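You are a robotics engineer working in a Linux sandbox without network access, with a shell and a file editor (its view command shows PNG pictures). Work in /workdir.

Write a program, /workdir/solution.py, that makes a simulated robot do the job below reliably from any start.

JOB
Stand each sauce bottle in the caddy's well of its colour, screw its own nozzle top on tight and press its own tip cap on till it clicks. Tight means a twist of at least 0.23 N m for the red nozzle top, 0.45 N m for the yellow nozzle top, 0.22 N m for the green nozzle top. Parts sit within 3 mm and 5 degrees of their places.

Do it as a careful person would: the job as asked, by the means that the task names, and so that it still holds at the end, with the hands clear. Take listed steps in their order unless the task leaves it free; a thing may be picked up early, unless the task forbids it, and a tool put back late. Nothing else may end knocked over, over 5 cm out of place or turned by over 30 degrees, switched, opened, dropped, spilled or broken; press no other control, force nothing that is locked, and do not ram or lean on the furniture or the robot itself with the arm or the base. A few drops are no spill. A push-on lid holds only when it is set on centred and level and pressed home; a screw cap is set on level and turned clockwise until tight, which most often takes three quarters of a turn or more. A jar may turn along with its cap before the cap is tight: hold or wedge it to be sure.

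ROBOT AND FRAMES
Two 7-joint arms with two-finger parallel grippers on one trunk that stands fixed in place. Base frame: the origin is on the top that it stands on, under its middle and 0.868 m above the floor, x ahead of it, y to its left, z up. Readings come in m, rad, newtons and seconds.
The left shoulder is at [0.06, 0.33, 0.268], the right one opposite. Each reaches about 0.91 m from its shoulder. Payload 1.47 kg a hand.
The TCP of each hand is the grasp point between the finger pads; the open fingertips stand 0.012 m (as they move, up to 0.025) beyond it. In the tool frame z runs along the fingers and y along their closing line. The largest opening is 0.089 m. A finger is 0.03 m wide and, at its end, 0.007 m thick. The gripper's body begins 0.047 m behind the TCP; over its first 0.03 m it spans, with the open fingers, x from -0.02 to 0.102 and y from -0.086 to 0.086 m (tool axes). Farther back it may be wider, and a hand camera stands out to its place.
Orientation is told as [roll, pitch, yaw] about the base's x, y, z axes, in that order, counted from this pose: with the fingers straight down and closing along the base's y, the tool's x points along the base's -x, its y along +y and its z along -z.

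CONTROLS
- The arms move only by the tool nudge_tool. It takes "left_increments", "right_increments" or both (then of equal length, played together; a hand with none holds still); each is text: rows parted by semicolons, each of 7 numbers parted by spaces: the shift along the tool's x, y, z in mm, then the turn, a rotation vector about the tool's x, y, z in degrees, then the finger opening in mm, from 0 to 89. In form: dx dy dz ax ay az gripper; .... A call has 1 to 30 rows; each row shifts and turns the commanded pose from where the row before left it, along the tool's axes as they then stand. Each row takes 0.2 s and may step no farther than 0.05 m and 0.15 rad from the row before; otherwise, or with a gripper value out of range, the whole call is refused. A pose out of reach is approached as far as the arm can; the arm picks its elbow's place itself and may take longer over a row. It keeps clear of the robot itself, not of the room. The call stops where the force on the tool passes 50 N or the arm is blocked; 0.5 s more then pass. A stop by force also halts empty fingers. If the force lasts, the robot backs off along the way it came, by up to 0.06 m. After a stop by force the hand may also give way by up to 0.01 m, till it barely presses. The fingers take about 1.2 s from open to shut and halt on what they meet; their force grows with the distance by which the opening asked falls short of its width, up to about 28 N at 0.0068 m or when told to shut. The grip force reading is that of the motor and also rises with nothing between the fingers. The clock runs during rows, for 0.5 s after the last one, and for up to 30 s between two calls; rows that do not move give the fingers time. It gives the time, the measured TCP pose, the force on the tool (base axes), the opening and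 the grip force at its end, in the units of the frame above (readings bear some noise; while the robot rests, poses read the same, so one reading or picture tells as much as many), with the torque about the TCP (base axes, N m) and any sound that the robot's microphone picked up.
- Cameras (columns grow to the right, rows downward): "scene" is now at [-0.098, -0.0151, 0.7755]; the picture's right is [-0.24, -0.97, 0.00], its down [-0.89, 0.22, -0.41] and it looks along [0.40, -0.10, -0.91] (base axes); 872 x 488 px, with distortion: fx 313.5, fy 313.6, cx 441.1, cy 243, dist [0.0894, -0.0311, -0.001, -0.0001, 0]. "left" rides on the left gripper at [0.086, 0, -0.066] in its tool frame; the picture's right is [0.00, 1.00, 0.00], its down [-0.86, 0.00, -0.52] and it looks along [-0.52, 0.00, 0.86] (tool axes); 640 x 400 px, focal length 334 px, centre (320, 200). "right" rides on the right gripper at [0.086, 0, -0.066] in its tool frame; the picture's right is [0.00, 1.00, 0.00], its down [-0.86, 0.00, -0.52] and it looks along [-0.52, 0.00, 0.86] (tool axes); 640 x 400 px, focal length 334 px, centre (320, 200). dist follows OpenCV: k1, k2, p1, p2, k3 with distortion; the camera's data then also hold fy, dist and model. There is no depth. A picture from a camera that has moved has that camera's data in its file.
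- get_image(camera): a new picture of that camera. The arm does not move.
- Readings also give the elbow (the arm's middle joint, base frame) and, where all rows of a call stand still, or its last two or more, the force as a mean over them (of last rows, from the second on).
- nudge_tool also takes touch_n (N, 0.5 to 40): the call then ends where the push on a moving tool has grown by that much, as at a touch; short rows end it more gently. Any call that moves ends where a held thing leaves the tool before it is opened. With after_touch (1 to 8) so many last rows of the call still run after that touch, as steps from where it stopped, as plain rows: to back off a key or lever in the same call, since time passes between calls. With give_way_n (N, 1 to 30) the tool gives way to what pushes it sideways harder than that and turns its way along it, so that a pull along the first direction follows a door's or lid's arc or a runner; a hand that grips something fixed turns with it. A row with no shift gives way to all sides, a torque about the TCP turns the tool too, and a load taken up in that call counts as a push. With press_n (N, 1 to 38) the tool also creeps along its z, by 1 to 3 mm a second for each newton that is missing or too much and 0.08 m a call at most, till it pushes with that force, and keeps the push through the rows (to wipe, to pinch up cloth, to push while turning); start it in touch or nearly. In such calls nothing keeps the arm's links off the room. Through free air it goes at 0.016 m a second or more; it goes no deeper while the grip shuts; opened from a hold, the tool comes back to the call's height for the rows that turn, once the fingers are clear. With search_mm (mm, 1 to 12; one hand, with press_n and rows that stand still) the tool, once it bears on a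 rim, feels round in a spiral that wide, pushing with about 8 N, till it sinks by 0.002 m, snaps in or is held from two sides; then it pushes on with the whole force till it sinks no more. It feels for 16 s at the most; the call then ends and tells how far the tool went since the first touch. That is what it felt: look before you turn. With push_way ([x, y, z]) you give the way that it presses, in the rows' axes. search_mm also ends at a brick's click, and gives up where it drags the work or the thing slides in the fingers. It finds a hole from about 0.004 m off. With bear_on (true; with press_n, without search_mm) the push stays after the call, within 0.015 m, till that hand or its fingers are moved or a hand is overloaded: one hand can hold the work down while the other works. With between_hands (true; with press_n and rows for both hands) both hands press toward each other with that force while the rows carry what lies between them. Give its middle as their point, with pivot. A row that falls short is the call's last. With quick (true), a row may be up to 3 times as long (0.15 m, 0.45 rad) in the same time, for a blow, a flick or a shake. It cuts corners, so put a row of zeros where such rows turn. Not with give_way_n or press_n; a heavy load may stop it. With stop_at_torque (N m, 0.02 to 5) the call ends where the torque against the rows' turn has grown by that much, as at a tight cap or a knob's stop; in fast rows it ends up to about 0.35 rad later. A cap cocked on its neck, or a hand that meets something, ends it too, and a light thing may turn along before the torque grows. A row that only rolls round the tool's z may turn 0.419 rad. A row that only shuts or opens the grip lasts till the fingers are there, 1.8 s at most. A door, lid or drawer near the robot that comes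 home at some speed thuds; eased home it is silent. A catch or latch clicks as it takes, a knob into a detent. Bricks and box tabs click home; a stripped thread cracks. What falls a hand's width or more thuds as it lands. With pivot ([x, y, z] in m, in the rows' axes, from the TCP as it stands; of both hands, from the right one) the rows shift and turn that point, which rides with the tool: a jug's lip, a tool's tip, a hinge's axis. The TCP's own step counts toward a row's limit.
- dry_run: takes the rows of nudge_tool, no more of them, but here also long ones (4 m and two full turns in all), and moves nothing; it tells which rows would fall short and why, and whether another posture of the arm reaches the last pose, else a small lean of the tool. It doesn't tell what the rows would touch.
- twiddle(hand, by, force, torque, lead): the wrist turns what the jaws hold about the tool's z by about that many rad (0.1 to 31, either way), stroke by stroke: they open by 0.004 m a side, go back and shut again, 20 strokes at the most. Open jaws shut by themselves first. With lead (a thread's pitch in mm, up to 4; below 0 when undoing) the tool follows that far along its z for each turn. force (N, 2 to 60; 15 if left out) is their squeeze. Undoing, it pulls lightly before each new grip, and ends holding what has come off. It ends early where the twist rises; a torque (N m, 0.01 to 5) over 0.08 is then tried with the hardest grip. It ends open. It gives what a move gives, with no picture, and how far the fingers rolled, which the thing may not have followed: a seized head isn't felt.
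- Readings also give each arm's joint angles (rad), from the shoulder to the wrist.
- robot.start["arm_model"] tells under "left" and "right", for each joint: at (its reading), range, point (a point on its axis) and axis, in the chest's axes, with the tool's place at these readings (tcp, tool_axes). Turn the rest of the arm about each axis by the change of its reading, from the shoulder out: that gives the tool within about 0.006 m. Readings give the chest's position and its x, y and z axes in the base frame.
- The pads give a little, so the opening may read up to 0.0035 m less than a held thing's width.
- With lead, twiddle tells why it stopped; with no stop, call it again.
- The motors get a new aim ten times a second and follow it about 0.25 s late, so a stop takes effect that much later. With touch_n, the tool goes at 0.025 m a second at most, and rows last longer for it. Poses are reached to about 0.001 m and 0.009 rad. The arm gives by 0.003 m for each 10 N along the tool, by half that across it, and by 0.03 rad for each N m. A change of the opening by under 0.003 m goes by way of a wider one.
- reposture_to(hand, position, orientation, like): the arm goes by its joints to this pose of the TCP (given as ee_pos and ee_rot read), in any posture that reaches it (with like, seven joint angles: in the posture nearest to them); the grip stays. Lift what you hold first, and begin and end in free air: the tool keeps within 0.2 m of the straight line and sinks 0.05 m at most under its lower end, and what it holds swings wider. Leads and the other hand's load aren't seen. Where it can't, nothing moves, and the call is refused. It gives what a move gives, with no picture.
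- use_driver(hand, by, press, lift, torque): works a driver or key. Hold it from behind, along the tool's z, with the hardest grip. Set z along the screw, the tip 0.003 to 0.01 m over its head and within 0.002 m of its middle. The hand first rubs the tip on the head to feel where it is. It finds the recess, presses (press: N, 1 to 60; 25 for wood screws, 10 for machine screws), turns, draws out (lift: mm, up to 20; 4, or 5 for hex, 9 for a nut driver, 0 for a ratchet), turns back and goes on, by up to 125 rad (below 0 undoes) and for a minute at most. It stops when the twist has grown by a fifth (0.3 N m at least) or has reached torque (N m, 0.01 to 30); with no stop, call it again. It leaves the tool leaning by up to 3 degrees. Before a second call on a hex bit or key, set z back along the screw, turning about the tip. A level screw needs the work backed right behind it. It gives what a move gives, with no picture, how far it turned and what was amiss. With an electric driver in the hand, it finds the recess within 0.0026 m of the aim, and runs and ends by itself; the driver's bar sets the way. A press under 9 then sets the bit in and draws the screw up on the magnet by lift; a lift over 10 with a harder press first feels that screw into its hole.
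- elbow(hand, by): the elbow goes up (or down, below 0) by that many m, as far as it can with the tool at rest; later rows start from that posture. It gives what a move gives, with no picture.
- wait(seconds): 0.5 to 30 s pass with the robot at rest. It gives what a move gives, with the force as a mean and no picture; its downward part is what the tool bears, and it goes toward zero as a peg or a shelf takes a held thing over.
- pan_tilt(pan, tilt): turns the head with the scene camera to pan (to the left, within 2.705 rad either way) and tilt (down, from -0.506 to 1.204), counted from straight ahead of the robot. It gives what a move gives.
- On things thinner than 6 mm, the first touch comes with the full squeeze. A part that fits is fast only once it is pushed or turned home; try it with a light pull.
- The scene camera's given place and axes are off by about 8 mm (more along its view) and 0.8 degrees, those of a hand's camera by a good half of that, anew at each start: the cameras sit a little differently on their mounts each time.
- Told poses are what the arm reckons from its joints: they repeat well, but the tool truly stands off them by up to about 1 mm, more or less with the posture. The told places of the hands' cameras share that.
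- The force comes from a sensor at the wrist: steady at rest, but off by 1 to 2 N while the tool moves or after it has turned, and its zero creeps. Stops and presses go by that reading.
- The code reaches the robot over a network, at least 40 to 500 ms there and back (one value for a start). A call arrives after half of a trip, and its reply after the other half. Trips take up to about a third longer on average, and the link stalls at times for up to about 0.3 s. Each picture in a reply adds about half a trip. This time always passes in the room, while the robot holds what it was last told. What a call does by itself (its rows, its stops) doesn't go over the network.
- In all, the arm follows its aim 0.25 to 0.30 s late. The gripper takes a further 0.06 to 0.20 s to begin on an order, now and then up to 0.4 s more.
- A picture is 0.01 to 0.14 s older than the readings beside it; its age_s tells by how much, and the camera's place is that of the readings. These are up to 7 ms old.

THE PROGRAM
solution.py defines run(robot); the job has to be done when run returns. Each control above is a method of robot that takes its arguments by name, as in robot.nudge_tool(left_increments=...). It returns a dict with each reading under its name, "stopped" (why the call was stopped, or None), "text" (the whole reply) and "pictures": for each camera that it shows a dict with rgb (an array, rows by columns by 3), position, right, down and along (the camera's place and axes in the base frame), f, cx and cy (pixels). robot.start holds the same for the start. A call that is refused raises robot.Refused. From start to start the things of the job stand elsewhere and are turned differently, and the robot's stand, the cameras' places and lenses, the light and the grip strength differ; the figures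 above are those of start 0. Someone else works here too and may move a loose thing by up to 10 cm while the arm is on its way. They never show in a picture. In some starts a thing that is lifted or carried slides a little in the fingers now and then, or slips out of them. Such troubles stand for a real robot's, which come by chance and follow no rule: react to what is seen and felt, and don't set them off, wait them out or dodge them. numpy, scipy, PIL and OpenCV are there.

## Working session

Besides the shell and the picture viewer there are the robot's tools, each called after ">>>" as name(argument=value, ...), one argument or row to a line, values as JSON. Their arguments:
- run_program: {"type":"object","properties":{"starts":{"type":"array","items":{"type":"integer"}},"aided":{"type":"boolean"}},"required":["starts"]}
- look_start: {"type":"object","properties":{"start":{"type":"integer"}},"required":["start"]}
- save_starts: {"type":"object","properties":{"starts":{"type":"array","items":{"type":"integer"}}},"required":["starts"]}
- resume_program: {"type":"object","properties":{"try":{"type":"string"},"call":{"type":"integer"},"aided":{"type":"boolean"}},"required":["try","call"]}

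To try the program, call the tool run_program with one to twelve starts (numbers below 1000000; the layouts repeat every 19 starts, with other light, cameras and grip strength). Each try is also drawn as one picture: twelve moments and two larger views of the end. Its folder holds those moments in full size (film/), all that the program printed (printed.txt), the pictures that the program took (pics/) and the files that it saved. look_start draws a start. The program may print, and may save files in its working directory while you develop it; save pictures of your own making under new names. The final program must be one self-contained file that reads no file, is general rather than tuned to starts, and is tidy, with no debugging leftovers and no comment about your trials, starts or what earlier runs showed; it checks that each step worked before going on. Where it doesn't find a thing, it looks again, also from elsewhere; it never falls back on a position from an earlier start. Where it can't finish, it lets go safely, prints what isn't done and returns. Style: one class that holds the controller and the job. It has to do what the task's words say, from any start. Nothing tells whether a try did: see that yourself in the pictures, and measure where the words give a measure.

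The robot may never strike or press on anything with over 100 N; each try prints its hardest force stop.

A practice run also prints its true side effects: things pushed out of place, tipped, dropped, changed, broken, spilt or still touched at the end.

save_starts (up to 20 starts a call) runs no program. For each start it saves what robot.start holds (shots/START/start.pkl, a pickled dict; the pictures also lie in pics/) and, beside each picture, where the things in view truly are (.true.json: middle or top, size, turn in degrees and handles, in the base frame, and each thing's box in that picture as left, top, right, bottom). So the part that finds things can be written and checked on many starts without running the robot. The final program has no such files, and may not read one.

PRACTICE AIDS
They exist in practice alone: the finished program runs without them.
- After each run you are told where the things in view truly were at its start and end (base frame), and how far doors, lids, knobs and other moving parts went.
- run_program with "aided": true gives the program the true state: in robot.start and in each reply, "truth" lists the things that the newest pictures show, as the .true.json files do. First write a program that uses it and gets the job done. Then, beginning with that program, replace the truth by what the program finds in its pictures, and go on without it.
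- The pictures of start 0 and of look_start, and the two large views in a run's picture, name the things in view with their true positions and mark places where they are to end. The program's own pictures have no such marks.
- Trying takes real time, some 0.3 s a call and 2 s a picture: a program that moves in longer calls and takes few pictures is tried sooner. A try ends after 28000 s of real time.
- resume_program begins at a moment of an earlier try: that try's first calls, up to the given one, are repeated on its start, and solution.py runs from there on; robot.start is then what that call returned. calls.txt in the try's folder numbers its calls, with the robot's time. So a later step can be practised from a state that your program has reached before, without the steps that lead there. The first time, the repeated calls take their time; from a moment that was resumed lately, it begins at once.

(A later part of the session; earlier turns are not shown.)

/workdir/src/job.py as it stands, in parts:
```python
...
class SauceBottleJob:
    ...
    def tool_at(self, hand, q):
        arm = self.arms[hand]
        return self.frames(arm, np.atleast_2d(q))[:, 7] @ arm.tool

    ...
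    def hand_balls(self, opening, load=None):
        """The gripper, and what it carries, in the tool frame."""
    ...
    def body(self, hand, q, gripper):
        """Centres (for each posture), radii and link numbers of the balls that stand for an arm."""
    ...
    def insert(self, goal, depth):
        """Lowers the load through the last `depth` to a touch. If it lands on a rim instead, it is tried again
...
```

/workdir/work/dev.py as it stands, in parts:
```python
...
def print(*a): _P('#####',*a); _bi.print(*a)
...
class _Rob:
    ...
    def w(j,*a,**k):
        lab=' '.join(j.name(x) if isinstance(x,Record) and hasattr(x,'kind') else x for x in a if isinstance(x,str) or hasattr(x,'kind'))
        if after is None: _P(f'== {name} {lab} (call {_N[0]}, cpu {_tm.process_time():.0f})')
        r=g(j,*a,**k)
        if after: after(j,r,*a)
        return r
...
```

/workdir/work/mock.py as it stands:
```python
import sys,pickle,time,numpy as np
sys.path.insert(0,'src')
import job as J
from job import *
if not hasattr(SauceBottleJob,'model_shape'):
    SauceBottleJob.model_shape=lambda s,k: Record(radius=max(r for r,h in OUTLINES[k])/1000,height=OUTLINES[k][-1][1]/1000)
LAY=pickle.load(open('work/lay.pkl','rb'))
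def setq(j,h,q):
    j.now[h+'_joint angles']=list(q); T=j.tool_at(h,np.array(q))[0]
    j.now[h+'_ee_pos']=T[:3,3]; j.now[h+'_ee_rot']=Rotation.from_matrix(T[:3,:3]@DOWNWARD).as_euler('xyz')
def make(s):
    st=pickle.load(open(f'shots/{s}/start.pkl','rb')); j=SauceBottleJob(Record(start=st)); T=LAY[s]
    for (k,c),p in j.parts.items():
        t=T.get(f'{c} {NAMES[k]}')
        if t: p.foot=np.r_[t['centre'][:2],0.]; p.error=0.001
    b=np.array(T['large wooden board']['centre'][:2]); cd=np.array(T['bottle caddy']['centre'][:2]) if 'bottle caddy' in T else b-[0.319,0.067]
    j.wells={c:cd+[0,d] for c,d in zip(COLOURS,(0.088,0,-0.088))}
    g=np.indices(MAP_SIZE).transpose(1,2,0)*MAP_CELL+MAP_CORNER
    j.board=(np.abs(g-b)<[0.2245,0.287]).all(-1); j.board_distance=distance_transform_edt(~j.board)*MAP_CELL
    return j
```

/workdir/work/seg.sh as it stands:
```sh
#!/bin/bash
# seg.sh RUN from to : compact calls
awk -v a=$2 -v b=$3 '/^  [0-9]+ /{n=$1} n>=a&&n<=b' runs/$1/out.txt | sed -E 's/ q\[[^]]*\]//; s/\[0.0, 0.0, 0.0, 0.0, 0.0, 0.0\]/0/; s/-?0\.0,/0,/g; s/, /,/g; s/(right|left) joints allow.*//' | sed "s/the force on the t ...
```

```bash
cd /workdir && cat runs/022_start29/out.txt | cut -c1-210 | grep -v '^left\|^right_\|^chest\|^head'; cat runs/023_start31/out.txt | cut -c1-260| grep -v '^left\|^right_\|^chest\|^head'
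```

```text
[ 0.337 -0.646 -0.379  2.573  1.847 -0.469 -1.974] t: 111.5
0 1 every row is in reach
0 -1 every row is in reach
1 1 every row is in reach
1 -1 every row is in reach
2 1 every row is in reach
2 -1 every row is in reach
3 1 every row is in reach
3 -1 every row is in reach
4 1 every row is in reach
4 -1 every row is in reach
5 1 every row is in reach
5 -1 every row is in reach
  1 [114.2|8] r repost dq=0.016 -> [0.4392, -0.5073, 0.3222] [0.176, 0.993, 2.984] F[0.6, 0.5, 0.7] T[0.01, 0.09, -0.07] w0.0163 q[0.33, -0.65, -0.37, 2.58, 1.84, -0.47, -1.96] 
OK [ 0.337 -0.646 -0.379  2.573  1.847 -0.469 -1.974]
  2 [116.0|11] r repost dq=0.011 -> [0.4619, -0.4495, 0.3226] [0.174, 0.995, 3.136] F[0.5, 0.7, 0.7] T[-0.03, 0.09, -0.08] w0.0163 q[0.49, -0.65, -0.38, 2.58, 1.84, -0.47, -1.96] 
OK [ 0.487 -0.646 -0.379  2.573  1.847 -0.469 -1.974]
  3 [117.8|15] r repost dq=0.024 -> [0.4396, -0.5077, 0.3223] [0.177, 0.993, 2.985] F[0.5, 0.5, 0.5] T[0.0, 0.06, -0.06] w0.0163 q[0.35, -0.65, -0.39, 2.58, 1.82, -0.48, -1.95] 
OK [ 0.337 -0.646 -0.379  2.573  1.847 -0.469 -1.974]
  4 [118.8|17] r repost dq=0.023 -> [0.4084, -0.5623, 0.322] [0.175, 0.993, 2.831] F[0.5, 0.2, 0.9] T[0.05, 0.1, -0.05] w0.0163 q[0.2, -0.65, -0.38, 2.58, 1.83, -0.48, -1.95] 
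OK [ 0.187 -0.646 -0.379  2.573  1.847 -0.469 -1.974]
  5 [120.6|19] r repost dq=0.017 -> [0.4393, -0.5083, 0.3225] [0.176, 0.991, 2.988] F[0.3, 0.5, 0.6] T[0.0, 0.05, -0.05] w0.0163 q[0.35, -0.65, -0.39, 2.58, 1.84, -0.48, -1.97] 
OK [ 0.337 -0.646 -0.379  2.573  1.847 -0.469 -1.974]
  6 [121.7|21] r repost dq=0.037 -> [0.4435, -0.5072, 0.2763] [0.284, 0.859, 3.074] F[0.6, 0.2, 0.8] T[0.03, 0.11, -0.02] w0.0163 q[0.36, -0.51, -0.4, 2.59, 1.81, -0.48, -1.94] 
OK [ 0.337 -0.496 -0.379  2.573  1.847 -0.469 -1.974]
  7 [123.5|23] r repost dq=0.030 -> [0.4397, -0.5077, 0.3226] [0.166, 0.988, 2.978] F[0.4, 0.3, 0.8] T[0.01, 0.08, -0.04] w0.0163 q[0.37, -0.65, -0.4, 2.57, 1.84, -0.48, -1.98] 
OK [ 0.337 -0.646 -0.379  2.573  1.847 -0.469 -1.974]
  8 [124.5|26] r repost dq=0.011 -> [0.4292, -0.512, 0.3665] [0.009, 1.121, 2.84] F[0.9, 0.4, 0.6] T[0.02, 0.1, -0.05] w0.0163 q[0.34, -0.8, -0.38, 2.58, 1.84, -0.47, -1.96] 
OK [ 0.337 -0.796 -0.379  2.573  1.847 -0.469 -1.974]
  9 [126.3|28] r repost dq=0.023 -> [0.439, -0.5081, 0.3223] [0.171, 0.993, 2.981] F[0.5, 0.6, 0.5] T[-0.02, 0.06, -0.07] w0.0163 q[0.36, -0.66, -0.39, 2.58, 1.83, -0.48, -1.96] 
OK [ 0.337 -0.646 -0.379  2.573  1.847 -0.469 -1.974]
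  10 [127.4|30] r repost dq=0.019 -> [0.4067, -0.493, 0.2516] [0.208, 0.848, 3.042] F[0.4, 0.1, 0.7] T[0.03, 0.07, -0.01] w0.0163 q[0.36, -0.66, -0.39, 2.73, 1.83, -0.48, -1.96] 
OK [ 0.337 -0.646 -0.379  2.723  1.847 -0.469 -1.974]
  11 [128.4|31] r repost dq=0.042 -> [0.4394, -0.5085, 0.3222] [0.168, 0.988, 2.979] F[0.9, 0.1, 0.9] T[0.04, 0.1, -0.04] w0.0163 q[0.38, -0.66, -0.41, 2.57, 1.84, -0.49, -1.97] 
OK [ 0.337 -0.646 -0.379  2.573  1.847 -0.469 -1.974]
  12 [129.4|33] r repost dq=0.031 -> [0.4607, -0.5251, 0.3979] [0.096, 1.131, 2.88] F[1.1, 0.6, 1.2] T[0.02, 0.13, -0.09] w0.0163 q[0.37, -0.65, -0.4, 2.42, 1.84, -0.49, -1.98] 
OK [ 0.337 -0.646 -0.379  2.423  1.847 -0.469 -1.974]
  13 [130.4|34] r repost dq=0.017 -> [0.4387, -0.5082, 0.3221] [0.168, 0.993, 2.976] F[0.4, 0.3, 0.7] T[0.02, 0.1, -0.03] w0.0163 q[0.35, -0.65, -0.39, 2.58, 1.83, -0.48, -1.96] 
OK [ 0.337 -0.646 -0.379  2.573  1.847 -0.469 -1.974]
  14 [131.5|37] r repost dq=0.028 -> [0.4291, -0.4939, 0.3017] [-0.054, 0.934, 2.742] F[0.5, 0.6, 0.4] T[-0.03, 0.07, -0.07] w0.0163 q[0.36, -0.65, -0.4, 2.57, 1.99, -0.49, -1.97] 
OK [ 0.337 -0.646 -0.379  2.573  1.997 -0.469 -1.974]
  15 [132.5|39] r repost dq=0.014 -> [0.4395, -0.5078, 0.3224] [0.166, 0.991, 2.978] F[0.6, 0.5, 0.4] T[-0.01, 0.06, -0.07] w0.0163 q[0.33, -0.64, -0.37, 2.57, 1.86, -0.46, -1.98] 
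OK [ 0.337 -0.646 -0.379  2.573  1.847 -0.469 -1.974]
  16 [133.5|40] r repost dq=0.023 -> [0.4503, -0.5191, 0.3451] [0.426, 1.011, -3.034] F[1.1, 0.1, 1.1] T[0.05, 0.14, -0.06] w0.0163 q[0.31, -0.64, -0.36, 2.57, 1.72, -0.46, -1.99] 
OK [ 0.337 -0.646 -0.379  2.573  1.697 -0.469 -1.974]
  17 [134.6|42] r repost dq=0.012 -> [0.4394, -0.5079, 0.323] [0.182, 0.99, 2.99] F[0.4, 0.3, 0.4] T[0.0, 0.05, -0.04] w0.0163 q[0.35, -0.65, -0.38, 2.57, 1.84, -0.48, -1.97] 
OK [ 0.337 -0.646 -0.379  2.573  1.847 -0.469 -1.974]
  18 [135.6|43] r repost dq=0.044 -> [0.4648, -0.4796, 0.3271] [0.047, 1.049, 2.993] F[1.1, 0.6, 1.5] T[-0.01, 0.17, -0.09] w0.0166 q[0.37, -0.65, -0.4, 2.58, 1.8, -0.34, -1.93] 
OK [ 0.337 -0.646 -0.379  2.573  1.847 -0.319 -1.974]
  19 [136.6|45] r repost dq=0.021 -> [0.4389, -0.5087, 0.3224] [0.168, 0.991, 2.979] F[0.4, 0.5, 0.9] T[0.02, 0.1, -0.06] w0.0166 q[0.36, -0.66, -0.4, 2.57, 1.84, -0.48, -1.97] 
OK [ 0.337 -0.646 -0.379  2.573  1.847 -0.469 -1.974]
  20 [137.7|47] r repost dq=0.016 -> [0.4103, -0.5343, 0.3211] [0.286, 0.935, 2.955] F[0.5, 0.4, 0.9] T[0.05, 0.1, -0.03] w0.0166 q[0.32, -0.65, -0.37, 2.57, 1.86, -0.61, -1.98] 
OK [ 0.337 -0.646 -0.379  2.573  1.847 -0.619 -1.974]
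  21 [138.8|49] r repost dq=0.021 -> [0.4392, -0.5086, 0.3225] [0.178, 0.993, 2.986] F[0.3, 0.7, 1.0] T[0.0, 0.1, -0.08] w0.0166 q[0.35, -0.65, -0.39, 2.58, 1.83, -0.48, -1.96] 
OK [ 0.337 -0.646 -0.379  2.573  1.847 -0.469 -1.974]
  22 [139.8|50] r repost dq=0.023 -> [0.4395, -0.5078, 0.3226] [-0.056, 0.999, 2.712] F[0.7, 0.3, 0.7] T[0.01, 0.09, -0.04] w0.0166 q[0.33, -0.64, -0.38, 2.57, 1.87, -0.47, -1.85] 
OK [ 0.337 -0.646 -0.379  2.573  1.847 -0.469 -1.824]
  23 [140.8|52] r repost dq=0.026 -> [0.4394, -0.508, 0.323] [0.168, 0.997, 2.976] F[0.8, 0.3, 0.4] T[0.01, 0.07, -0.04] w0.0166 q[0.35, -0.65, -0.39, 2.58, 1.82, -0.48, -1.95] 
OK [ 0.337 -0.646 -0.379  2.573  1.847 -0.469 -1.974]
  24 [141.8|53] r repost dq=0.030 -> [0.439, -0.5081, 0.3221] [0.379, 0.95, -3.048] F[0.7, 0.7, 0.5] T[-0.02, 0.08, -0.08] w0.0166 q[0.37, -0.66, -0.4, 2.57, 1.84, -0.48, -2.12] 
OK [ 0.337 -0.646 -0.379  2.573  1.847 -0.469 -2.124]
  25 [142.8|55] r repost dq=0.012 -> [0.4392, -0.5081, 0.3226] [0.176, 0.993, 2.984] F[0.7, 0.4, 0.6] T[0.01, 0.09, -0.06] w0.0166 q[0.32, -0.65, -0.37, 2.58, 1.85, -0.46, -1.97] 
OK [ 0.337 -0.646 -0.379  2.573  1.847 -0.469 -1.974]
  26 [144.0|57] r repost dq=0.040 -> [0.4653, -0.5323, 0.3595] [0.297, 1.1, -3.13] F[0.2, 0.7, 0.3] T[-0.03, 0.01, -0.06] w0.0166 q[0.2, -0.62, -0.35, 2.55, 1.65, -0.29, -1.88] 
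OK [ 0.1753 -0.612  -0.3342  2.5598  1.6127 -0.2767 -1.8455]
  27 [145.2|58] r repost dq=0.070 -> [0.4818, -0.546, 0.3807] [0.442, 1.117, -2.913] F[0.1, 0.8, 1.5] T[-0.01, 0.13, -0.1] w0.0166 q[0.04, -0.59, -0.31, 2.56, 1.31, -0.1, -1.66] 
OK [ 0.0135 -0.578  -0.2895  2.5465  1.3785 -0.0845 -1.717 ]
  28 [146.3|60] r repost dq=0.022 -> [0.4878, -0.5537, 0.3803] [0.487, 1.052, -2.778] F[0.8, 0.5, 0.9] T[0.0, 0.13, -0.06] w0.0166 q[-0.13, -0.55, -0.26, 2.54, 1.14, 0.1, -1.59] 
OK [-0.1482 -0.544  -0.2448  2.5332  1.1442  0.1077 -1.5885]
  29 [147.5|62] r repost dq=0.013 -> [0.4801, -0.5614, 0.3595] [0.414, 0.931, -2.77] F[0.4, 0.7, 0.9] T[-0.03, 0.1, -0.07] w0.0166 q[-0.3, -0.52, -0.21, 2.52, 0.91, 0.3, -1.47] 
OK [-0.31 -0.51 -0.2   2.52  0.91  0.3  -1.46]
  30 [148.4|63] r repost -> [0.4805, -0.5609, 0.3598] [0.403, 0.925, -2.779] F[0.6, 0.5, 0.5] T[-0.04, 0.07, -0.06] w0.0166 q[-0.28, -0.52, -0.23, 2.52, 0.87, 0.3, -1.44] 
OK [-0.31 -0.51 -0.2   2.52  0.91  0.3  -1.46]
[-0.581 -0.307 -0.265  2.997 -0.105  1.049  0.058] t: 111.2
right hand out of reach, approached as far as the arm can: row 1 (row 1: the arm would meet the robot's body; short by 0.029 m and 0.0 rad)
right joints allow a turn about the tool's z of: [0.349, 0.0]
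0 1 every row is in reach
0 -1 right hand would fall short: row 1 (row 1: the arm would meet the robot's body; short by 0.05 m and 0.0 rad; no clear posture reaches the last pose from here)
1 1 every row is in reach
1 -1 every row is in reach
2 1 every row is in reach
2 -1 every row is in reach
3 1 every row is in reach
3 -1 every row is in reach
4 1 right hand would fall short: row 1 (row 1: joint 4 at its end (1 is at the shoulder); short by 0.0 m and 0.192 rad; no clear posture reaches the last pose from here; it does with the tool turned by [0
4 -1 right hand would fall short: row 1 (row 1: the arm would meet the robot's body; short by 0.0 m and 0.367 rad; no clear posture reaches the last pose from here; it does with the tool turned by [-0.052,
5 1 every row is in reach
5 -1 right hand would fall short: row 1 (row 1: the arm would meet the robot's body; short by 0.0 m and 0.384 rad; no clear posture reaches the last pose from here)
  1 [116.3|6] r repost dq=0.009 -> [0.1407, -0.4164, 0.0866] [-0.002, -0.604, 2.354] F[-0.1, 0.0, -0.6] T[0.03, 0.01, -0.01] w0.0429 q[-0.58, -0.44, -0.24, 2.92, -0.1, 1.27, 0.08] 
OK [-0.5897 -0.4489 -0.2365  2.9169 -0.0945  1.2683  0.0706]
```

```bash
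cd /workdir && python3 - <<'EOF'
import re,glob,sys,ast
sys.path.insert(0,'work')
from mock import *
np.set_printoptions(precision=2,suppress=True,linewidth=200)
j=make(0)
def own(h,q,w):
    c,r,l=j.body(h,np.atleast_2d(q),j.hand_balls(w)); c=c[0]
    a=l>=5; b=l<=2
    D=cdist(c[a],c[b])-r[a][:,None]-r[b]
    i,k=np.unravel_index(D.argmin(),D.shape)
    T=j.tool_at(h,q)[0]
    return round(1000*D.min()),int(l[a][i]),int(l[b][k]),np.round(1000*(c[a][i]-T[:3,3])@T[:3,:3]).astype(int).tolist(),round(1000*c[b][k][2])
R=[]
for f in sorted(glob.glob('runs/01[789]*/out.txt')):
    last=None
    for l in open(f):
        m=re.match(r'  (\d+) \[.*?\] ([r]) .* w([\d.]+) q(\[.*?\])(.*)',l)
        if m:
            q=np.array(eval(m[4]))
            if last is not None and np.abs(q-last).max()<0.05 and not ('body' in m[5] and not lb): continue
            last=q; lb='body' in m[5]; o=own('right',q,float(m[3]))
            if o[0]<45 or lb: R.append((o,f[5:16],m[1],lb))
for r in sorted(R)[:45]: print(r)
EOF
grep -B1 -h "dry_run" runs/019*/out.txt | grep -v "^--" | sed -E 's/F\[.*\] w/w/; s/right hand would fall short: //; s/the arm would meet the robot.s body/BODY/' | cut -c1-150 | head -50
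```

```text
((10, 7, 0, [93, -5, -76], 148), '019_start34', '81', False)
((10, 7, 2, [93, 5, -76], 268), '019_start23', '182', False)
((11, 7, 2, [93, 5, -76], 268), '019_start27', '195', False)
((12, 7, 1, [93, 5, -76], 268), '019_start34', '159', False)
((12, 7, 2, [93, 5, -76], 268), '019_start23', '186', False)
((12, 7, 2, [93, 5, -76], 268), '019_start27', '197', False)
((12, 7, 2, [93, 5, -76], 268), '019_start27', '199', False)
((13, 7, 1, [93, 5, -76], 268), '018_start0/', '249', False)
((13, 7, 1, [93, 5, -76], 268), '018_start0/', '259', False)
((13, 7, 1, [93, 5, -76], 268), '019_start34', '165', False)
((13, 7, 1, [93, 5, -76], 268), '019_start34', '167', False)
((13, 7, 1, [93, 5, -76], 268), '019_start34', '169', False)
((13, 7, 1, [93, 5, -76], 268), '019_start34', '173', False)
((13, 7, 1, [93, 5, -76], 268), '019_start34', '175', False)
((13, 7, 2, [93, 5, -76], 268), '019_start23', '184', False)
((13, 7, 2, [93, 5, -76], 268), '019_start23', '188', False)
((13, 7, 2, [93, 5, -76], 268), '019_start23', '190', False)
((13, 7, 2, [93, 5, -76], 268), '019_start27', '201', False)
((13, 7, 2, [93, 5, -76], 268), '019_start27', '205', False)
((14, 7, 0, [93, -5, -76], 148), '019_start34', '78', False)
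((14, 7, 1, [93, 5, -76], 268), '018_start0/', '257', False)
((14, 7, 1, [93, 5, -76], 268), '018_start0/', '263', False)
((14, 7, 1, [93, 5, -76], 268), '018_start0/', '265', False)
((14, 7, 1, [93, 5, -76], 268), '019_start34', '161', False)
((14, 7, 1, [93, 5, -76], 268), '019_start34', '163', False)
((14, 7, 1, [93, 5, -76], 268), '019_start34', '177', False)
((14, 7, 1, [93, 5, -76], 268), '019_start34', '185', False)
((14, 7, 2, [93, -5, -76], 268), '018_start9/', '283', False)
((14, 7, 2, [93, 5, -76], 268), '019_start21', '421', False)
((14, 7, 2, [93, 5, -76], 268), '019_start27', '203', False)
((15, 7, 1, [93, 5, -76], 268), '018_start0/', '247', False)
((15, 7, 1, [93, 5, -76], 268), '018_start0/', '251', False)
((15, 7, 1, [93, 5, -76], 268), '018_start0/', '253', False)
((15, 7, 1, [93, 5, -76], 268), '018_start0/', '255', False)
((15, 7, 1, [93, 5, -76], 268), '018_start0/', '261', False)
((15, 7, 1, [93, 5, -76], 268), '019_start34', '171', False)
((15, 7, 2, [93, 5, -76], 268), '019_start21', '423', False)
((15, 7, 2, [93, 5, -76], 268), '019_start23', '192', False)
((15, 7, 2, [93, 5, -76], 268), '019_start23', '194', False)
((15, 7, 2, [93, 5, -76], 268), '019_start24', '188', False)
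((15, 7, 2, [93, 5, -76], 268), '019_start24', '190', False)
((15, 7, 2, [93, 5, -76], 268), '019_start27', '207', False)
((16, 7, 2, [93, -5, -76], 268), '018_start9/', '286', False)
((16, 7, 2, [93, 5, -76], 268), '018_start9/', '281', False)
((16, 7, 2, [93, 5, -76], 268), '019_start24', '192', False)
  36 [53.9|85] r repost dq=0.018 -> [0.1643, -0.3982, 0.2073] [-0.002, 0.799, -1.833] w0.0887 q[-0.14, -1.44, -1.07, 2.79, -0.26, 1.74, -1.67] 
  37 dry_run row 1, 2 (row 1: BODY; short by 0.141 m and 0.0 rad; no clear posture reaches the last pose from here; it does with the tool turned by [0
  37 [53.8|95] r repost dq=0.034 -> [0.1871, -0.3401, 0.2077] [0.003, 0.602, -1.305] w0.0889 q[0.5, -1.62, -0.95, 2.81, -0.37, 1.78, -1.47] 
  38 dry_run row 1, 2 (row 1: BODY; short by 0.139 m and 0.0 rad; no clear posture reaches the last pose from here)
  39 [56.3|98] r repost dq=0.033 -> [0.1865, -0.3408, 0.2075] [-0.003, 0.598, -1.313] w0.0889 q[-0.27, -0.98, -0.4, 2.83, 0.12, 1.66, -2.28] 
  40 dry_run row 1, 2 (row 1: BODY; short by 0.139 m and 0.0 rad; no clear posture reaches the last pose from here)
  43 [64.2|108] r repost dq=0.012 -> [0.1887, -0.3318, 0.2082] [-0.003, 0.6, 0.785] w0.0889 q[-0.24, -0.91, 0.56, 2.74, 0.03, 1.68, 2.38] 
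  44 dry_run row 1, 2 (row 1: BODY; short by 0.062 m and 0.0 rad; another posture of the arm reaches the last pose)
  47 [72.5|117] r repost dq=0.033 -> [0.1884, -0.3317, 0.208] [-0.002, 0.604, 0.784] w0.0889 q[1.64, -1.32, -0.9, 2.64, -0.54, 2.17, -2.56] 
  48 dry_run row 1, 2 (row 1: BODY; short by 0.062 m and 0.0 rad; another posture of the arm reaches the last pose)
  51 [78.4|124] r repost dq=0.006 -> [0.1874, -0.3404, 0.208] [0.003, -0.598, 2.087] w0.0889 q[-0.87, -0.83, 0.23, 2.75, 0.33, 1.78, 0.26] 
  52 dry_run row 1, 2 (row 1: BODY; short by 0.068 m and 0.0 rad; no clear posture reaches the last pose from here; it does with the tool turned by [-
  54 [84.8|132] r repost dq=0.014 -> [0.186, -0.3408, 0.2078] [0.004, 0.6, -1.305] w0.0889 q[-0.36, -0.96, -0.33, 2.83, 0.16, 1.67, -2.35] 
  55 dry_run row 1, 2 (row 1: BODY; short by 0.14 m and 0.0 rad; no clear posture reaches the last pose from here)
  58 [92.8|141] r repost dq=0.026 -> [0.1888, -0.3315, 0.2078] [0.002, 0.602, 0.782] w0.0889 q[-0.26, -0.9, 0.57, 2.74, 0.04, 1.68, 2.37] 
  59 dry_run row 1, 2 (row 1: BODY; short by 0.062 m and 0.0 rad; another posture of the arm reaches the last pose)
  76 [125.2|209] r repost dq=0.006 -> [0.1711, -0.3182, 0.2113] [0.005, -0.599, 2.358] w0.0359 q[-0.31, -0.85, -0.08, 2.78, 0.18, 1.76, 0.42] 
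  77 dry_run row 1, 2 (row 1: BODY; short by 0.077 m and 0.0 rad; no clear posture reaches the last pose from here)
  78 [127.4|213] r repost dq=0.039 -> [0.1713, -0.3185, 0.2117] [0.002, -0.604, 2.356] w0.0359 q[0.68, -1.34, -0.86, 2.77, -0.26, 1.8, 1.26] 
  79 dry_run row 1, 2 (row 1: BODY; short by 0.077 m and 0.0 rad; no clear posture reaches the last pose from here)
  81 [133.0|219] r repost dq=0.015 -> [0.1728, -0.3171, 0.2111] [-0.002, 0.6, -0.524] w0.0359 q[0.78, -1.2, -0.83, 2.73, -0.25, 1.81, -2.1] 
  82 dry_run row 1, 2 (row 1: BODY; short by 0.076 m and 0.0 rad; another posture of the arm reaches the last pose)
  84 [139.9|226] r repost dq=0.005 -> [0.1713, -0.3096, 0.211] [-0.005, 0.599, 0.783] w0.0359 q[-0.1, -0.92, 0.53, 2.74, 0.06, 1.75, 2.49] 
  85 dry_run row 1, 2 (row 1: BODY; short by 0.074 m and 0.0 rad; no clear posture reaches the last pose from here; it does with the tool turned by [-
  88 [146.0|234] r repost dq=0.003 -> [0.1713, -0.3184, 0.211] [0.0, -0.601, 2.353] w0.0359 q[-0.32, -0.85, -0.08, 2.78, 0.18, 1.76, 0.42] 
  89 dry_run row 1, 2 (row 1: BODY; short by 0.077 m and 0.0 rad; no clear posture reaches the last pose from here)
  91 [150.5|239] r repost dq=0.031 -> [0.1715, -0.3181, 0.2107] [0.0, 0.597, -0.785] w0.0359 q[0.84, -1.53, -0.93, 2.76, -0.35, 1.87, -1.68] 
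  92 dry_run row 1, 2 (row 1: BODY; short by 0.077 m and 0.0 rad; no clear posture reaches the last pose from here)
  94 [155.3|244] r repost dq=0.024 -> [0.1716, -0.3181, 0.2108] [-0.002, -0.597, 2.356] w0.0359 q[0.18, -0.98, -0.49, 2.79, 0.0, 1.72, 0.77] 
  95 dry_run row 1, 2 (row 1: BODY; short by 0.077 m and 0.0 rad; no clear posture reaches the last pose from here)
  96 [158.2|247] r repost dq=0.004 -> [0.1713, -0.3096, 0.211] [-0.002, 0.602, 0.787] w0.0359 q[-0.1, -0.92, 0.53, 2.74, 0.06, 1.75, 2.48] 
  97 dry_run row 1, 2 (row 1: BODY; short by 0.074 m and 0.0 rad; another posture of the arm reaches the last pose)
  99 [165.3|254] r repost dq=0.011 -> [0.1715, -0.3185, 0.2106] [0.005, 0.604, -0.779] w0.0359 q[0.32, -1.04, -0.61, 2.78, -0.06, 1.73, -2.27] 
  100 dry_run row 1, 2 (row 1: BODY; short by 0.077 m and 0.0 rad; no clear posture reaches the last pose from here)
  54 [92.7|143] r repost dq=0.030 -> [0.1275, -0.4086, 0.208] [0.0, -0.599, 1.831] w0.0621 q[-1.13, -0.8, 0.0, 2.75, 0.11, 1.78, 0.17] 
  55 dry_run row 1, 2 (row 1: BODY; short by 0.071 m and 0.0 rad; another posture of the arm reaches the last pose)
  57 [95.1|146] r repost dq=0.015 -> [0.1277, -0.4087, 0.2078] [-0.003, -0.6, 1.831] w0.0621 q[-0.48, -0.94, -0.55, 2.75, -0.11, 1.78, 0.61] 
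  58 dry_run row 1, 2 (row 1: BODY; short by 0.07 m and 0.0 rad; another posture of the arm reaches the last pose)
  69 [122.5|213] r repost dq=0.016 -> [0.122, -0.2336, 0.2111] [0.005, 0.599, 0.527] w0.0621 q[1.4, -0.9, -0.56, 2.72, -0.1, 1.76, -2.52] 
  70 dry_run row 1, 2 (row 1: BODY; short by 0.066 m and 0.0 rad; another posture of the arm reaches the last pose)
  71 [124.8|218] r repost dq=0.024 -> [0.1223, -0.2335, 0.2113] [0.005, 0.602, 0.522] w0.0621 q[1.49, -0.96, -0.65, 2.72, -0.14, 1.77, -2.44] 
  72 dry_run row 1 (row 1: BODY; short by 0.062 m and 0.0 rad; another posture of the arm reaches the last pose)
```

```bash
cd /workdir && cat > /tmp/o.py <<'EOF'
import re,glob,sys,ast
sys.path.insert(0,'work')
from mock import *
np.set_printoptions(precision=2,suppress=True,linewidth=200)
j=make(0)
def own(h,q,w):
    g=j.hand_balls(w); g=g[g[:,0]<0.04]
    c,r,l=j.body(h,np.atleast_2d(q),g); c=c[0]
    out=[]
    T=j.tool_at(h,q)[0]
    for la in (5,6,7):
        a=l==la; b=l<=2
        D=cdist(c[a],c[b])-r[a][:,None]-r[b]
        i,k=np.unravel_index(D.argmin(),D.shape)
        out.append((round(1000*D.min()),la,int(l[b][k]),np.round(1000*(c[a][i]-T[:3,3])@T[:3,:3]).astype(int).tolist(),round(1000*c[b][k][2])))
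    return sorted(out)
R=[]
for f in sorted(glob.glob('runs/01[789]*/out.txt')):
    last=None;n=0
    for l in open(f):
        m=re.match(r'  (\d+) \[.*?\] ([r]) .* w([\d.]+) q(\[.*?\])(.*)',l)
        if m:
            q=np.array(eval(m[4])); w=float(m[3])
            if last is not None and np.abs(q-last).max()<0.05 and not ('body' in m[5] and not lb): continue
            last=q; lb='body' in m[5]; o=own('right',q,w)
            if o[0][0]<45 or lb: R.append((o[0],[x[:2] for x in o[1:]],f[5:16],m[1],lb))
        m=re.match(r'  (\d+) reposture_to REFUSED (.*?) (\{.*\})',l)
        if m and n<1:
            n+=1; k=ast.literal_eval(m[3]); g=np.array(k['like']); print(f,m[1],[own('right',x,w)[0] for x in np.linspace(q,g,5)])
for r in sorted(R)[:32]: print(r)
EOF
python3 /tmp/o.py
```

```text
runs/018_start9/out.txt 55 [(20, 7, 1, [4, -61, -55], 268), (17, 7, 1, [4, -61, -55], 268), (16, 7, 1, [4, -61, -55], 268), (17, 7, 1, [4, -61, -55], 268), (18, 7, 1, [4, -61, -55], 268)]
runs/019_start24/out.txt 87 [(43, 7, 1, [-10, 22, 18], 195), (42, 7, 1, [-10, -22, 18], 195), (26, 7, 1, [-4, -48, -51], 268), (14, 7, 1, [-4, -48, -51], 268), (21, 7, 1, [4, -48, -51], 268)]
runs/019_start29/out.txt 73 [(94, 5, 2, [-14, 33, -466], 419), (95, 5, 2, [2, -8, -483], 423), (96, 5, 2, [8, -54, -491], 427), (96, 5, 2, [2, -102, -491], 431), (97, 5, 2, [-16, -147, -482], 434)]
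runs/019_start31/out.txt 56 [(25, 7, 1, [-10, 35, 14], 195), (34, 7, 1, [-10, -35, 14], 268), (14, 7, 1, [-10, -35, 14], 231), (13, 7, 1, [10, -35, 14], 231), (17, 7, 1, [10, -35, 14], 195)]
((18, 7, 1, [4, -74, -63], 268), [(73, 5), (105, 6)], '019_start23', '37', False)
((20, 7, 1, [4, -61, -55], 268), [(70, 5), (102, 6)], '018_start9/', '54', False)
((20, 7, 2, [-4, 61, -55], 268), [(79, 5), (95, 6)], '018_start0/', '213', False)
((20, 7, 2, [4, 74, -63], 268), [(80, 5), (110, 6)], '019_start23', '58', False)
((21, 7, 1, [4, -74, -63], 268), [(72, 5), (109, 6)], '019_start23', '39', False)
((21, 7, 1, [4, -74, -63], 268), [(72, 5), (109, 6)], '019_start23', '54', False)
((21, 7, 1, [10, -48, 6], 195), [(75, 5), (112, 6)], '019_start20', '36', False)
((21, 7, 2, [4, 74, -63], 268), [(80, 5), (111, 6)], '019_start23', '43', False)
((22, 7, 0, [4, -61, -55], 148), [(52, 5), (71, 6)], '018_start9/', '46', True)
((22, 7, 1, [10, -36, 3], 268), [(80, 5), (121, 6)], '018_start9/', '56', False)
((24, 7, 1, [-10, 35, 14], 195), [(79, 5), (118, 6)], '019_start31', '57', False)
((25, 7, 1, [-10, 35, 14], 195), [(79, 5), (121, 6)], '019_start31', '54', False)
((26, 7, 1, [-10, -48, 6], 268), [(86, 5), (142, 6)], '019_start23', '50', False)
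((26, 7, 1, [10, -48, 6], 231), [(81, 5), (132, 6)], '018_start9/', '25', False)
((27, 7, 1, [4, -74, -63], 268), [(75, 5), (119, 6)], '019_start21', '31', False)
((27, 7, 1, [4, -48, -51], 268), [(69, 5), (100, 6)], '018_start9/', '42', False)
((27, 7, 2, [4, 48, -51], 268), [(80, 5), (105, 6)], '019_start24', '96', False)
((28, 7, 2, [4, 48, -51], 268), [(80, 5), (105, 6)], '019_start24', '84', False)
((29, 7, 0, [-10, -25, 18], 37), [(56, 5), (85, 6)], '019_start31', '68', True)
((29, 7, 2, [-4, 48, -51], 268), [(80, 5), (96, 6)], '019_start34', '222', False)
((30, 7, 1, [-10, 22, 18], 195), [(76, 5), (115, 6)], '019_start24', '76', False)
((30, 7, 1, [-10, 22, 18], 195), [(76, 5), (115, 6)], '019_start24', '88', False)
((30, 7, 1, [-10, 22, 18], 195), [(77, 5), (112, 6)], '019_start24', '78', False)
((30, 7, 1, [10, -22, 18], 195), [(78, 5), (110, 6)], '019_start24', '91', False)
((31, 7, 1, [-10, 22, 18], 195), [(75, 5), (113, 6)], '019_start24', '94', False)
((31, 7, 1, [-4, -48, -51], 268), [(82, 5), (126, 6)], '019_start24', '90', False)
((31, 7, 1, [10, -22, 18], 195), [(76, 5), (114, 6)], '019_start24', '99', False)
((32, 7, 0, [10, -35, 14], 74), [(62, 5), (99, 6)], '018_start9/', '60', False)
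((32, 7, 0, [10, -22, 18], 37), [(57, 5), (86, 6)], '019_start34', '81', False)
((32, 7, 1, [10, -48, 6], 268), [(90, 5), (144, 6)], '019_start23', '46', False)
((32, 7, 2, [4, 48, -51], 268), [(78, 5), (104, 6)], '018_start0/', '305', False)
((33, 7, 0, [10, -22, 18], 37), [(58, 5), (89, 6)], '019_start34', '78', False)
```

```bash
cd /workdir && work/seg.sh 019_start21 123 140 200; echo; work/seg.sh 019_start34 270 284 200; echo;  work/seg.sh 019_start24 134 172 200 | grep -v "^==" | head -50; grep -h "contact side" runs/019*/out.txt
```

```text
  123 [199.4|318] r 1r 0 g0  -> [0.2322,-0.7365,0.0269] [0.002,-0.002,2.094] F[-0.1,0,0.3] T[-0.01,0,0.0] w0.0428 
  124 [201.6|321] r 8r [-0.4,0.4,-185.0,0,0,0.0] g0  -> [0.2317,-0.7363,0.212] [0.002,-0.002,2.094] F[-0.1,0,-0.3] T[0,0,0.0] w0.0428  INHAND [-1,0,2] tilt 0
== line_up green nozzle top (call 124,cpu 37)
  125 [203.6|326] r repost dq=0.029 -> [0.2953,-0.5589,0.28] [-0.077,0.054,2.529] F[0.4,-0.2,0.2] T[0.03,0.07,0.0] w0.0424  INHAND [0,0,2] tilt 6
  126 [204.9|328] r repost dq=0.069 -> [0.2851,-0.4174,0.246] [0.002,-0.002,2.876] F[0,-0.2,0.1] T[0.03,0,0.0] w0.0424  INHAND [0,1,2] tilt 0
  128 [207.4|332] r repost dq=0.005 -> [0.2847,-0.418,0.2468] [0,-0.002,1.478] F[0.4,0.2,-0.2] T[-0.04,0.07,-0.02] w0.0424  INHAND [0,0,-3] tilt 0
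  130 pic right
  131 [211.1|338] r repost dq=0.017 -> [0.2849,-0.4181,0.2464] [0.002,0.002,2.871] F[-0.1,-0.2,0.2] T[0.01,-0.01,-0.01] w0.0424  INHAND [0,0,-3] tilt 0
  133 pic right
     gauge [-0.56 -0.   22.24] pitch -0.1 agree 0.85 score 0.38 green nozzle top: err [-0.7  0.1  0.2] true [0.285,-0.418,0.249] tilt 0
     measure well [ 0.2855 -0.4176] [0.285,-0.33,0.026] ['green sauce bottle: err [ 0.1  0.8 -0.5] true [0.286,-0.417,0.08] tilt 0'] [np.float64(0.77),np.float64(0.88)]
== insert  (call 133,cpu 39)
  134 [215.0|347] r 4r [1.3,-2.3,60.2,0.2,-0.1,-0.5] g0  -> [0.2861,-0.4164,0.1859] [0.003,0,2.88] F[-0.1,0,0.1] T[-0.01,0,-0.01] w0.0424  INHAND [0,0,-3] tilt 0
  135 [218.1|353] r 12r [0,-0.1,23.0,0,0,0.0] g0 touch_n=3 -> [0.2865,-0.4162,0.1672] [0.002,-0.002,2.889] F[-0.3,-0.2,0.5] T[0.04,0.05,0.01] w0.0424 STOP row 12 touch 
  136 [220.8|358] r 10r [0,0,0,0,0,68.8] g0 press_n=7 stop_at_torque=0.15 -> [0.2874,-0.4165,0.1665] [0.007,-0.002,1.689] F[-0.9,-0.8,6.4] T[0.05,0.15,0.02] w0.0424  INHAND [-1,0,-2] tilt 0
  137 [221.8|360] r 2r [0,0,-3.0,0,0,0.0] g0  -> [0.2863,-0.4163,0.1664] [0.002,-0.002,1.681] F[-0.2,-1.1,0.1] T[-0.14,0.09,0.02] w0.0424  INHAND [0,0,-4] tilt 0
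  138 [223.0|361] r 1r 0 g62  -> [0.2863,-0.4162,0.1663] [0.002,-0.002,1.681] F[0.3,0.1,0.0] T[0,0.05,0.0] w0.0624 
  139 [224.4|362] r 4r [-0.1,0.1,-63.3,0,0,0.0] g62  -> [0.2867,-0.4164,0.2298] [0,-0.002,1.679] F[0.3,0,-0.1] T[0,0.03,0.0] w0.0624 
== tighten green nozzle top (call 139,cpu 39)
== hold_bottle green (call 139,cpu 39)
  140 [226.4|363] r 7r [-0.3,0,-169.7,0,0,0.0] g62  -> [0.2866,-0.4165,0.4] [0,0,1.679] F[0.1,0.3,-0.1] T[-0.03,0.01,0.02] w0.0624 

  270 [486.9|767] r 3r [-0.2,0.5,56.0,0.1,0.1,-0.1] g0  -> [0.2355,-0.1799,0.1914] [0.002,-0.002,-1.049] F[1.4,-1.0,0.6] T[0.13,0.17,-0.04] w0.0428  INHAND [-1,0,1] tilt 0
  271 [488.0|768] r 2r [-0.3,0.6,0.1,0,0,0.0] g0  -> [0.2366,-0.1803,0.1915] [0.002,-0.004,-1.049] F[1.8,-1.6,0.4] T[0.2,0.24,-0.05] w0.0428  INHAND [-1,0,2] tilt 0
  272 [490.4|772] r 12r [0.1,0,23.0,0,0,0.0] g0 touch_n=3 -> [0.2366,-0.18,0.1787] [0.002,-0.002,-1.049] F[0.1,0.1,0.6] T[0,0.02,0.0] w0.0428 STOP row 8 touch 
  273 [491.5|774] r wait -> [0.2366,-0.18,0.1787] [0.002,-0.002,-1.049] F[0.2,0.1,0.4] T[-0.01,0.03,0.0] w0.0428  INHAND [-1,0,2] tilt 0
  274 [492.6|775] r 2r [0,0,3.0,0,0,0.0] g0  -> [0.2374,-0.1795,0.1786] [0.002,0.002,-1.049] F[-0.7,-0.4,6.3] T[0.03,0.12,0.01] w0.0428  INHAND [0,-1,2] tilt 0
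  275 [493.7|777] r wait -> [0.2374,-0.1795,0.1786] [0.002,0.002,-1.049] F[-0.4,-0.5,6.0] T[0.06,0.13,0.01] w0.0428  INHAND [0,-1,2] tilt 0
  276 [494.8|778] r 2r [0,0,-4.0,0,0,0.0] g0  -> [0.2371,-0.1796,0.1795] [0.001,-0.004,-1.049] F[-0.4,-0.1,-0.1] T[0.02,-0.06,0.0] w0.0428  INHAND [0,0,2] tilt 0
     contact side [-0.6971  0.717   0.    ] true [0.237,-0.18,0.178] [0.236,-0.18,0.08]
  277 [495.9|780] r 2r [1.1,-0.9,-4.8,0.1,0.1,-0.1] g0  -> [0.2357,-0.1793,0.185] [-0.002,0.004,-1.039] F[0,-0.2,-0.2] T[0.03,0,0.0] w0.0428  INHAND [-1,0,2] tilt 1
  278 [498.4|782] r 9r [-0.1,0,16.0,0,0,0.0] g0 touch_n=3 -> [0.2354,-0.1795,0.1725] [-0.004,0.003,-1.04] F[-0.1,0.1,0.6] T[-0.03,0.01,0.0] w0.0428 STOP row 9 touch 
  279 [502.6|791] r 10r [0,0,0,0,0,68.8] g0 press_n=7 stop_at_torque=0.15 -> [0.237,-0.1785,0.1713] [0.003,0,-2.245] F[-1.9,0.5,8.1] T[-0.29,-0.08,0.08] w0.0428  INHAND [-1,0,1] tilt 0
  280 [503.8|794] r 2r [0,0,-3.0,0,0,0.0] g0  -> [0.2357,-0.1793,0.1716] [0,0.002,-2.245] F[-0.9,2.0,2.2] T[-0.11,-0.21,0.05] w0.0428  INHAND [-1,0,2] tilt 0
  281 [505.0|795] r 1r 0 g62  -> [0.2356,-0.1792,0.1704] [0.004,-0.007,-2.245] F[-1.1,1.2,-0.5] T[-0.15,-0.15,0.04] w0.0621 
  282 [506.3|797] r 3r [-0.4,0.2,-59.4,0,0,0.0] g62  -> [0.2356,-0.1799,0.2308] [0.004,-0.005,-2.245] F[-1.0,1.4,-0.4] T[-0.19,-0.12,0.05] w0.0621 
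== tighten yellow nozzle top (call 282,cpu 64)
== hold_bottle yellow (call 282,cpu 64)
  283 [508.4|799] r 7r [-0.8,0.7,-168.9,0,0,0.0] g62  -> [0.236,-0.1803,0.3998] [0.002,-0.005,-2.245] F[-0.9,1.2,-0.3] T[-0.15,-0.11,0.04] w0.0621 
  284 [517.6|813] l repost dq=0.149 -> [0.4986,0.2522,0.2551] [0.623,0.37,2.443] F[0.2,-0.7,-0.8] T[-0.01,0.05,-0.04] w0.0741 

  134 [226.1|342] r 1r 0 g0  -> [0.274,-0.704,0.0261] [-0.002,0.002,2.102] F[0.2,0,0.5] T[0.02,0.02,0.0] w0.0428 
  135 [228.3|345] r 8r [0.4,-0.4,-185.0,0,0,0.0] g0  -> [0.275,-0.7047,0.2116] [-0.002,0.002,2.102] F[0,-0.2,0.1] T[0.02,0,0.0] w0.0428  INHAND [1,1,1] tilt 0
  136 [230.5|350] r repost dq=0.046 -> [0.3352,-0.48,0.2812] [-0.083,0.068,2.929] F[0.2,-0.2,0.1] T[0.03,0.02,0.01] w0.0428  INHAND [1,1,1] tilt 6
  137 [231.9|352] r repost dq=0.070 -> [0.2843,-0.3177,0.2463] [0,0.005,-2.618] F[0.3,-0.1,0.0] T[0.02,0.03,0.01] w0.0428  INHAND [0,1,1] tilt 0
  139 [234.5|357] r repost dq=0.042 -> [0.2844,-0.3177,0.246] [-0.008,0,2.269] F[0,-0.1,0.2] T[0.01,0,0.01] w0.0428  INHAND [1,0,1] tilt 0
  141 pic right
  142 [238.3|364] r repost dq=0.065 -> [0.284,-0.3172,0.2464] [-0.002,0.003,-2.616] F[0,0,-0.1] T[0,0,0.01] w0.0428  INHAND [1,0,1] tilt 0
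  144 pic right
     gauge [ 0.09 -0.   26.59] pitch 0.1 agree 0.75 score 0.48 green nozzle top: err [-0.9  0.8 -0.2] true [0.285,-0.318,0.245] tilt 0
     measure well [ 0.2846 -0.317 ] [0.285,-0.23,0.026] ['green sauce bottle: err [-0.   1.3 -0.5] true [0.284,-0.318,0.08] tilt 0'] [np.float64(0.81),np.float64(0.86)]
  145 [242.3|371] r 3r [0,-0.5,55.8,-0.1,-0.1,0.0] g0  -> [0.2843,-0.3175,0.1907] [-0.004,0.003,-2.618] F[0.2,-0.1,0.4] T[0.03,0.03,0.02] w0.0428  INHAND [0,1,1] tilt 0
  146 [243.3|372] r 2r [0,-0.6,0.1,0,0,0.0] g0  -> [0.2836,-0.3161,0.1902] [-0.004,0.002,-2.618] F[0.2,-0.1,0.2] T[0.02,0.04,0.02] w0.0428  INHAND [0,0,1] tilt 0
  147 [245.7|375] r 12r [0,0.1,23.0,0,0,0.0] g0 touch_n=3 -> [0.2842,-0.3168,0.1781] [-0.002,0.002,-2.618] F[0.1,-0.3,0.4] T[0.02,0.02,0.0] w0.0428 STOP row 9 touch 
  148 [246.8|377] r wait -> [0.2842,-0.3168,0.1781] [-0.004,0.002,-2.618] F[0.3,-0.2,0.2] T[0.02,0.05,0.0] w0.0428  INHAND [1,1,1] tilt 0
  149 [247.9|379] r 2r [0,0,3.0,0,0,0.0] g0  -> [0.284,-0.3165,0.175] [-0.004,0.002,-2.618] F[0,0.2,-0.1] T[-0.03,0,0.0] w0.0428  INHAND [1,1,1] tilt 0
  150 [249.0|381] r wait -> [0.2841,-0.3166,0.1751] [-0.004,0.002,-2.618] F[0,0,-0.2] T[0.01,0,0.0] w0.0428  INHAND [1,1,1] tilt 0
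  151 [250.1|382] r 2r [0,0,-4.0,0,0,0.0] g0  -> [0.2843,-0.3167,0.179] [-0.004,0.002,-2.618] F[-0.1,0.3,-0.1] T[-0.03,-0.01,0.0] w0.0428  INHAND [0,1,1] tilt 0
     contact side [ 0.9671 -0.2543  0.    ] true [0.285,-0.317,0.178] [0.285,-0.318,0.08]
  152 [251.1|384] r 2r [0.8,0.9,-4.6,-0.2,0,0.0] g0  -> [0.2849,-0.3171,0.1834] [0.004,0.007,-2.618] F[0.3,0.2,-0.6] T[-0.03,0.05,-0.01] w0.0428  INHAND [1,0,1] tilt 0
  153 [252.8|386] r 9r [-0.1,-0.1,16.0,0,0,0.0] g0 touch_n=3 -> [0.2848,-0.3168,0.1782] [0.004,0.007,-2.618] F[-0.4,0,1.2] T[-0.01,-0.05,0.01] w0.0428 STOP row 5 touch 
  154 [254.0|387] r wait -> [0.2848,-0.3168,0.1782] [0.004,0.007,-2.618] F[-0.6,0.3,0.7] T[-0.04,-0.08,0.0] w0.0428  INHAND [1,1,1] tilt 0
  155 [255.0|389] r 2r [0,0,3.0,0,0,0.0] g0  -> [0.2858,-0.3168,0.1782] [0.005,0.005,-2.618] F[-1.5,-0.4,6.8] T[0.01,0.1,0.01] w0.0428  INHAND [0,0,1] tilt 0
  156 [256.1|390] r wait -> [0.2859,-0.3168,0.1781] [0.005,0.005,-2.618] F[-1.3,-0.3,6.6] T[0,0.1,0.01] w0.0428  INHAND [0,0,1] tilt 0
  157 [257.2|391] r 2r [0,0,-4.0,0,0,0.0] g0  -> [0.2848,-0.3164,0.179] [0.003,0.007,-2.618] F[-0.2,0.1,0.7] T[-0.01,-0.03,0.0] w0.0428  INHAND [1,1,1] tilt 0
     contact side [-0.9458  0.3249  0.    ] true [0.286,-0.317,0.178] [0.285,-0.318,0.08]
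  158 [258.2|393] r 2r [-1.0,-0.6,-4.6,0.2,-0.3,-0.0] g0  -> [0.2839,-0.3167,0.1839] [0.002,-0.005,-2.618] F[0,0.2,-0.2] T[-0.03,0,-0.01] w0.0428  INHAND [1,1,1] tilt 1
  159 [259.9|395] r 9r [0.1,0,16.0,0,0,0.0] g0 touch_n=3 -> [0.2844,-0.3163,0.1782] [0.002,-0.005,-2.618] F[-0.1,-0.3,0.9] T[0.03,-0.02,0.01] w0.0428 STOP row 5 touch 
  160 [261.1|397] r wait -> [0.2845,-0.3163,0.1782] [0.002,-0.005,-2.618] F[0.1,-0.1,0.8] T[0.01,0.01,0.01] w0.0428  INHAND [0,1,1] tilt 0
  161 [262.1|398] r 2r [0,0,3.0,0,0,0.0] g0  -> [0.285,-0.3169,0.1778] [0.007,-0.002,-2.618] F[-0.4,0.1,6.0] T[-0.12,-0.05,0.0] w0.0428  INHAND [0,0,1] tilt 1
  162 [263.2|400] r wait -> [0.285,-0.3169,0.1778] [0.007,-0.002,-2.618] F[-0.6,0.2,6.0] T[-0.12,-0.09,0.0] w0.0428  INHAND [0,0,1] tilt 1
  163 [264.3|401] r 2r [0,0,-4.0,0,0,0.0] g0  -> [0.284,-0.3164,0.1786] [0.002,-0.005,-2.618] F[0,0.1,0.2] T[-0.02,0.01,0.01] w0.0428  INHAND [1,1,1] tilt 0
     contact side [ 0.6518 -0.7584  0.    ] true [0.285,-0.317,0.178] [0.285,-0.318,0.08]
  164 [265.4|403] r 2r [0.6,1.4,-5.0,0.1,0.4,0.0] g0  -> [0.2852,-0.3183,0.1843] [-0.004,0.002,-2.618] F[0.1,-0.1,-0.3] T[0,0.01,0.01] w0.0428  INHAND [1,0,1] tilt 0
  165 [266.4|404] r 2r [0.4,-0.5,0.5,0,0,0.0] g0  -> [0.2855,-0.3172,0.1841] [-0.004,0.002,-2.618] F[0,0.3,0.0] T[-0.06,0,0.01] w0.0428  INHAND [1,0,1] tilt 0
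  166 [268.6|408] r 8r [0,0.1,16.0,0,0,0.0] g0 touch_n=3 -> [0.2851,-0.3171,0.1713] [-0.004,0.002,-2.618] F[-0.2,-0.5,1.0] T[0.02,0.06,-0.01] w0.0428 STOP row 8 touch 
  167 [271.3|412] r 10r [0,0,0,0,0,68.8] g0 press_n=7 stop_at_torque=0.15 -> [0.2859,-0.3172,0.1706] [-0.004,0.004,2.469] F[-1.8,0.2,7.6] T[0.04,0.14,0.02] w0.0428  INHAND [1,0,2] tilt 0
  168 [272.4|413] r 2r [0,0,-3.0,0,0,0.0] g0  -> [0.2848,-0.3169,0.171] [-0.007,0.005,2.47] F[0.2,-0.3,0.3] T[0,-0.03,0.01] w0.0428  INHAND [1,-1,1] tilt 0
  169 [273.7|415] r 1r 0 g62  -> [0.2848,-0.3169,0.1709] [-0.005,0.005,2.47] F[-0.2,-0.1,0.0] T[0.02,-0.02,0.01] w0.0624 
  170 [274.9|416] r 3r [0.3,-0.3,-58.8,0,0,0.0] g62  -> [0.2848,-0.3173,0.23] [-0.007,0.005,2.469] F[0.3,-0.1,0.0] T[0.01,0.04,-0.01] w0.0624 
  171 [277.0|418] r 7r [0.8,-1.2,-169.8,0,0,0.0] g62  -> [0.285,-0.3173,0.3996] [-0.007,0.005,2.469] F[0,-0.5,0.1] T[0.07,0,-0.01] w0.0624 
  172 [282.5|426] l 1r 0 g74  -> [0.2416,0.6873,0.348] [-0.004,0.002,-2.04] F[-4.3,0.4,-0.1] T[-0.11,-0.68,0.0] w0.0739 
     contact side [ 0.9952  0.0974 -0.    ] true [0.285, -0.417, 0.121] []
     contact side [-0.7535  0.6575  0.    ] true [0.286, -0.331, 0.178] [0.286, -0.33, 0.08]
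     contact side [ 0.9671 -0.2543  0.    ] true [0.285, -0.317, 0.178] [0.285, -0.318, 0.08]
     contact side [-0.9458  0.3249  0.    ] true [0.286, -0.317, 0.178] [0.285, -0.318, 0.08]
     contact side [ 0.6518 -0.7584  0.    ] true [0.285, -0.317, 0.178] [0.285, -0.318, 0.08]
     contact side [ 0.2099  0.9777 -0.    ] true [0.284, -0.415, 0.121] []
     contact side [ 0.9972  0.0743 -0.    ] true [0.284, -0.418, 0.12] []
     contact side [-0.6971  0.717   0.    ] true [0.237, -0.18, 0.178] [0.236, -0.18, 0.08]
```

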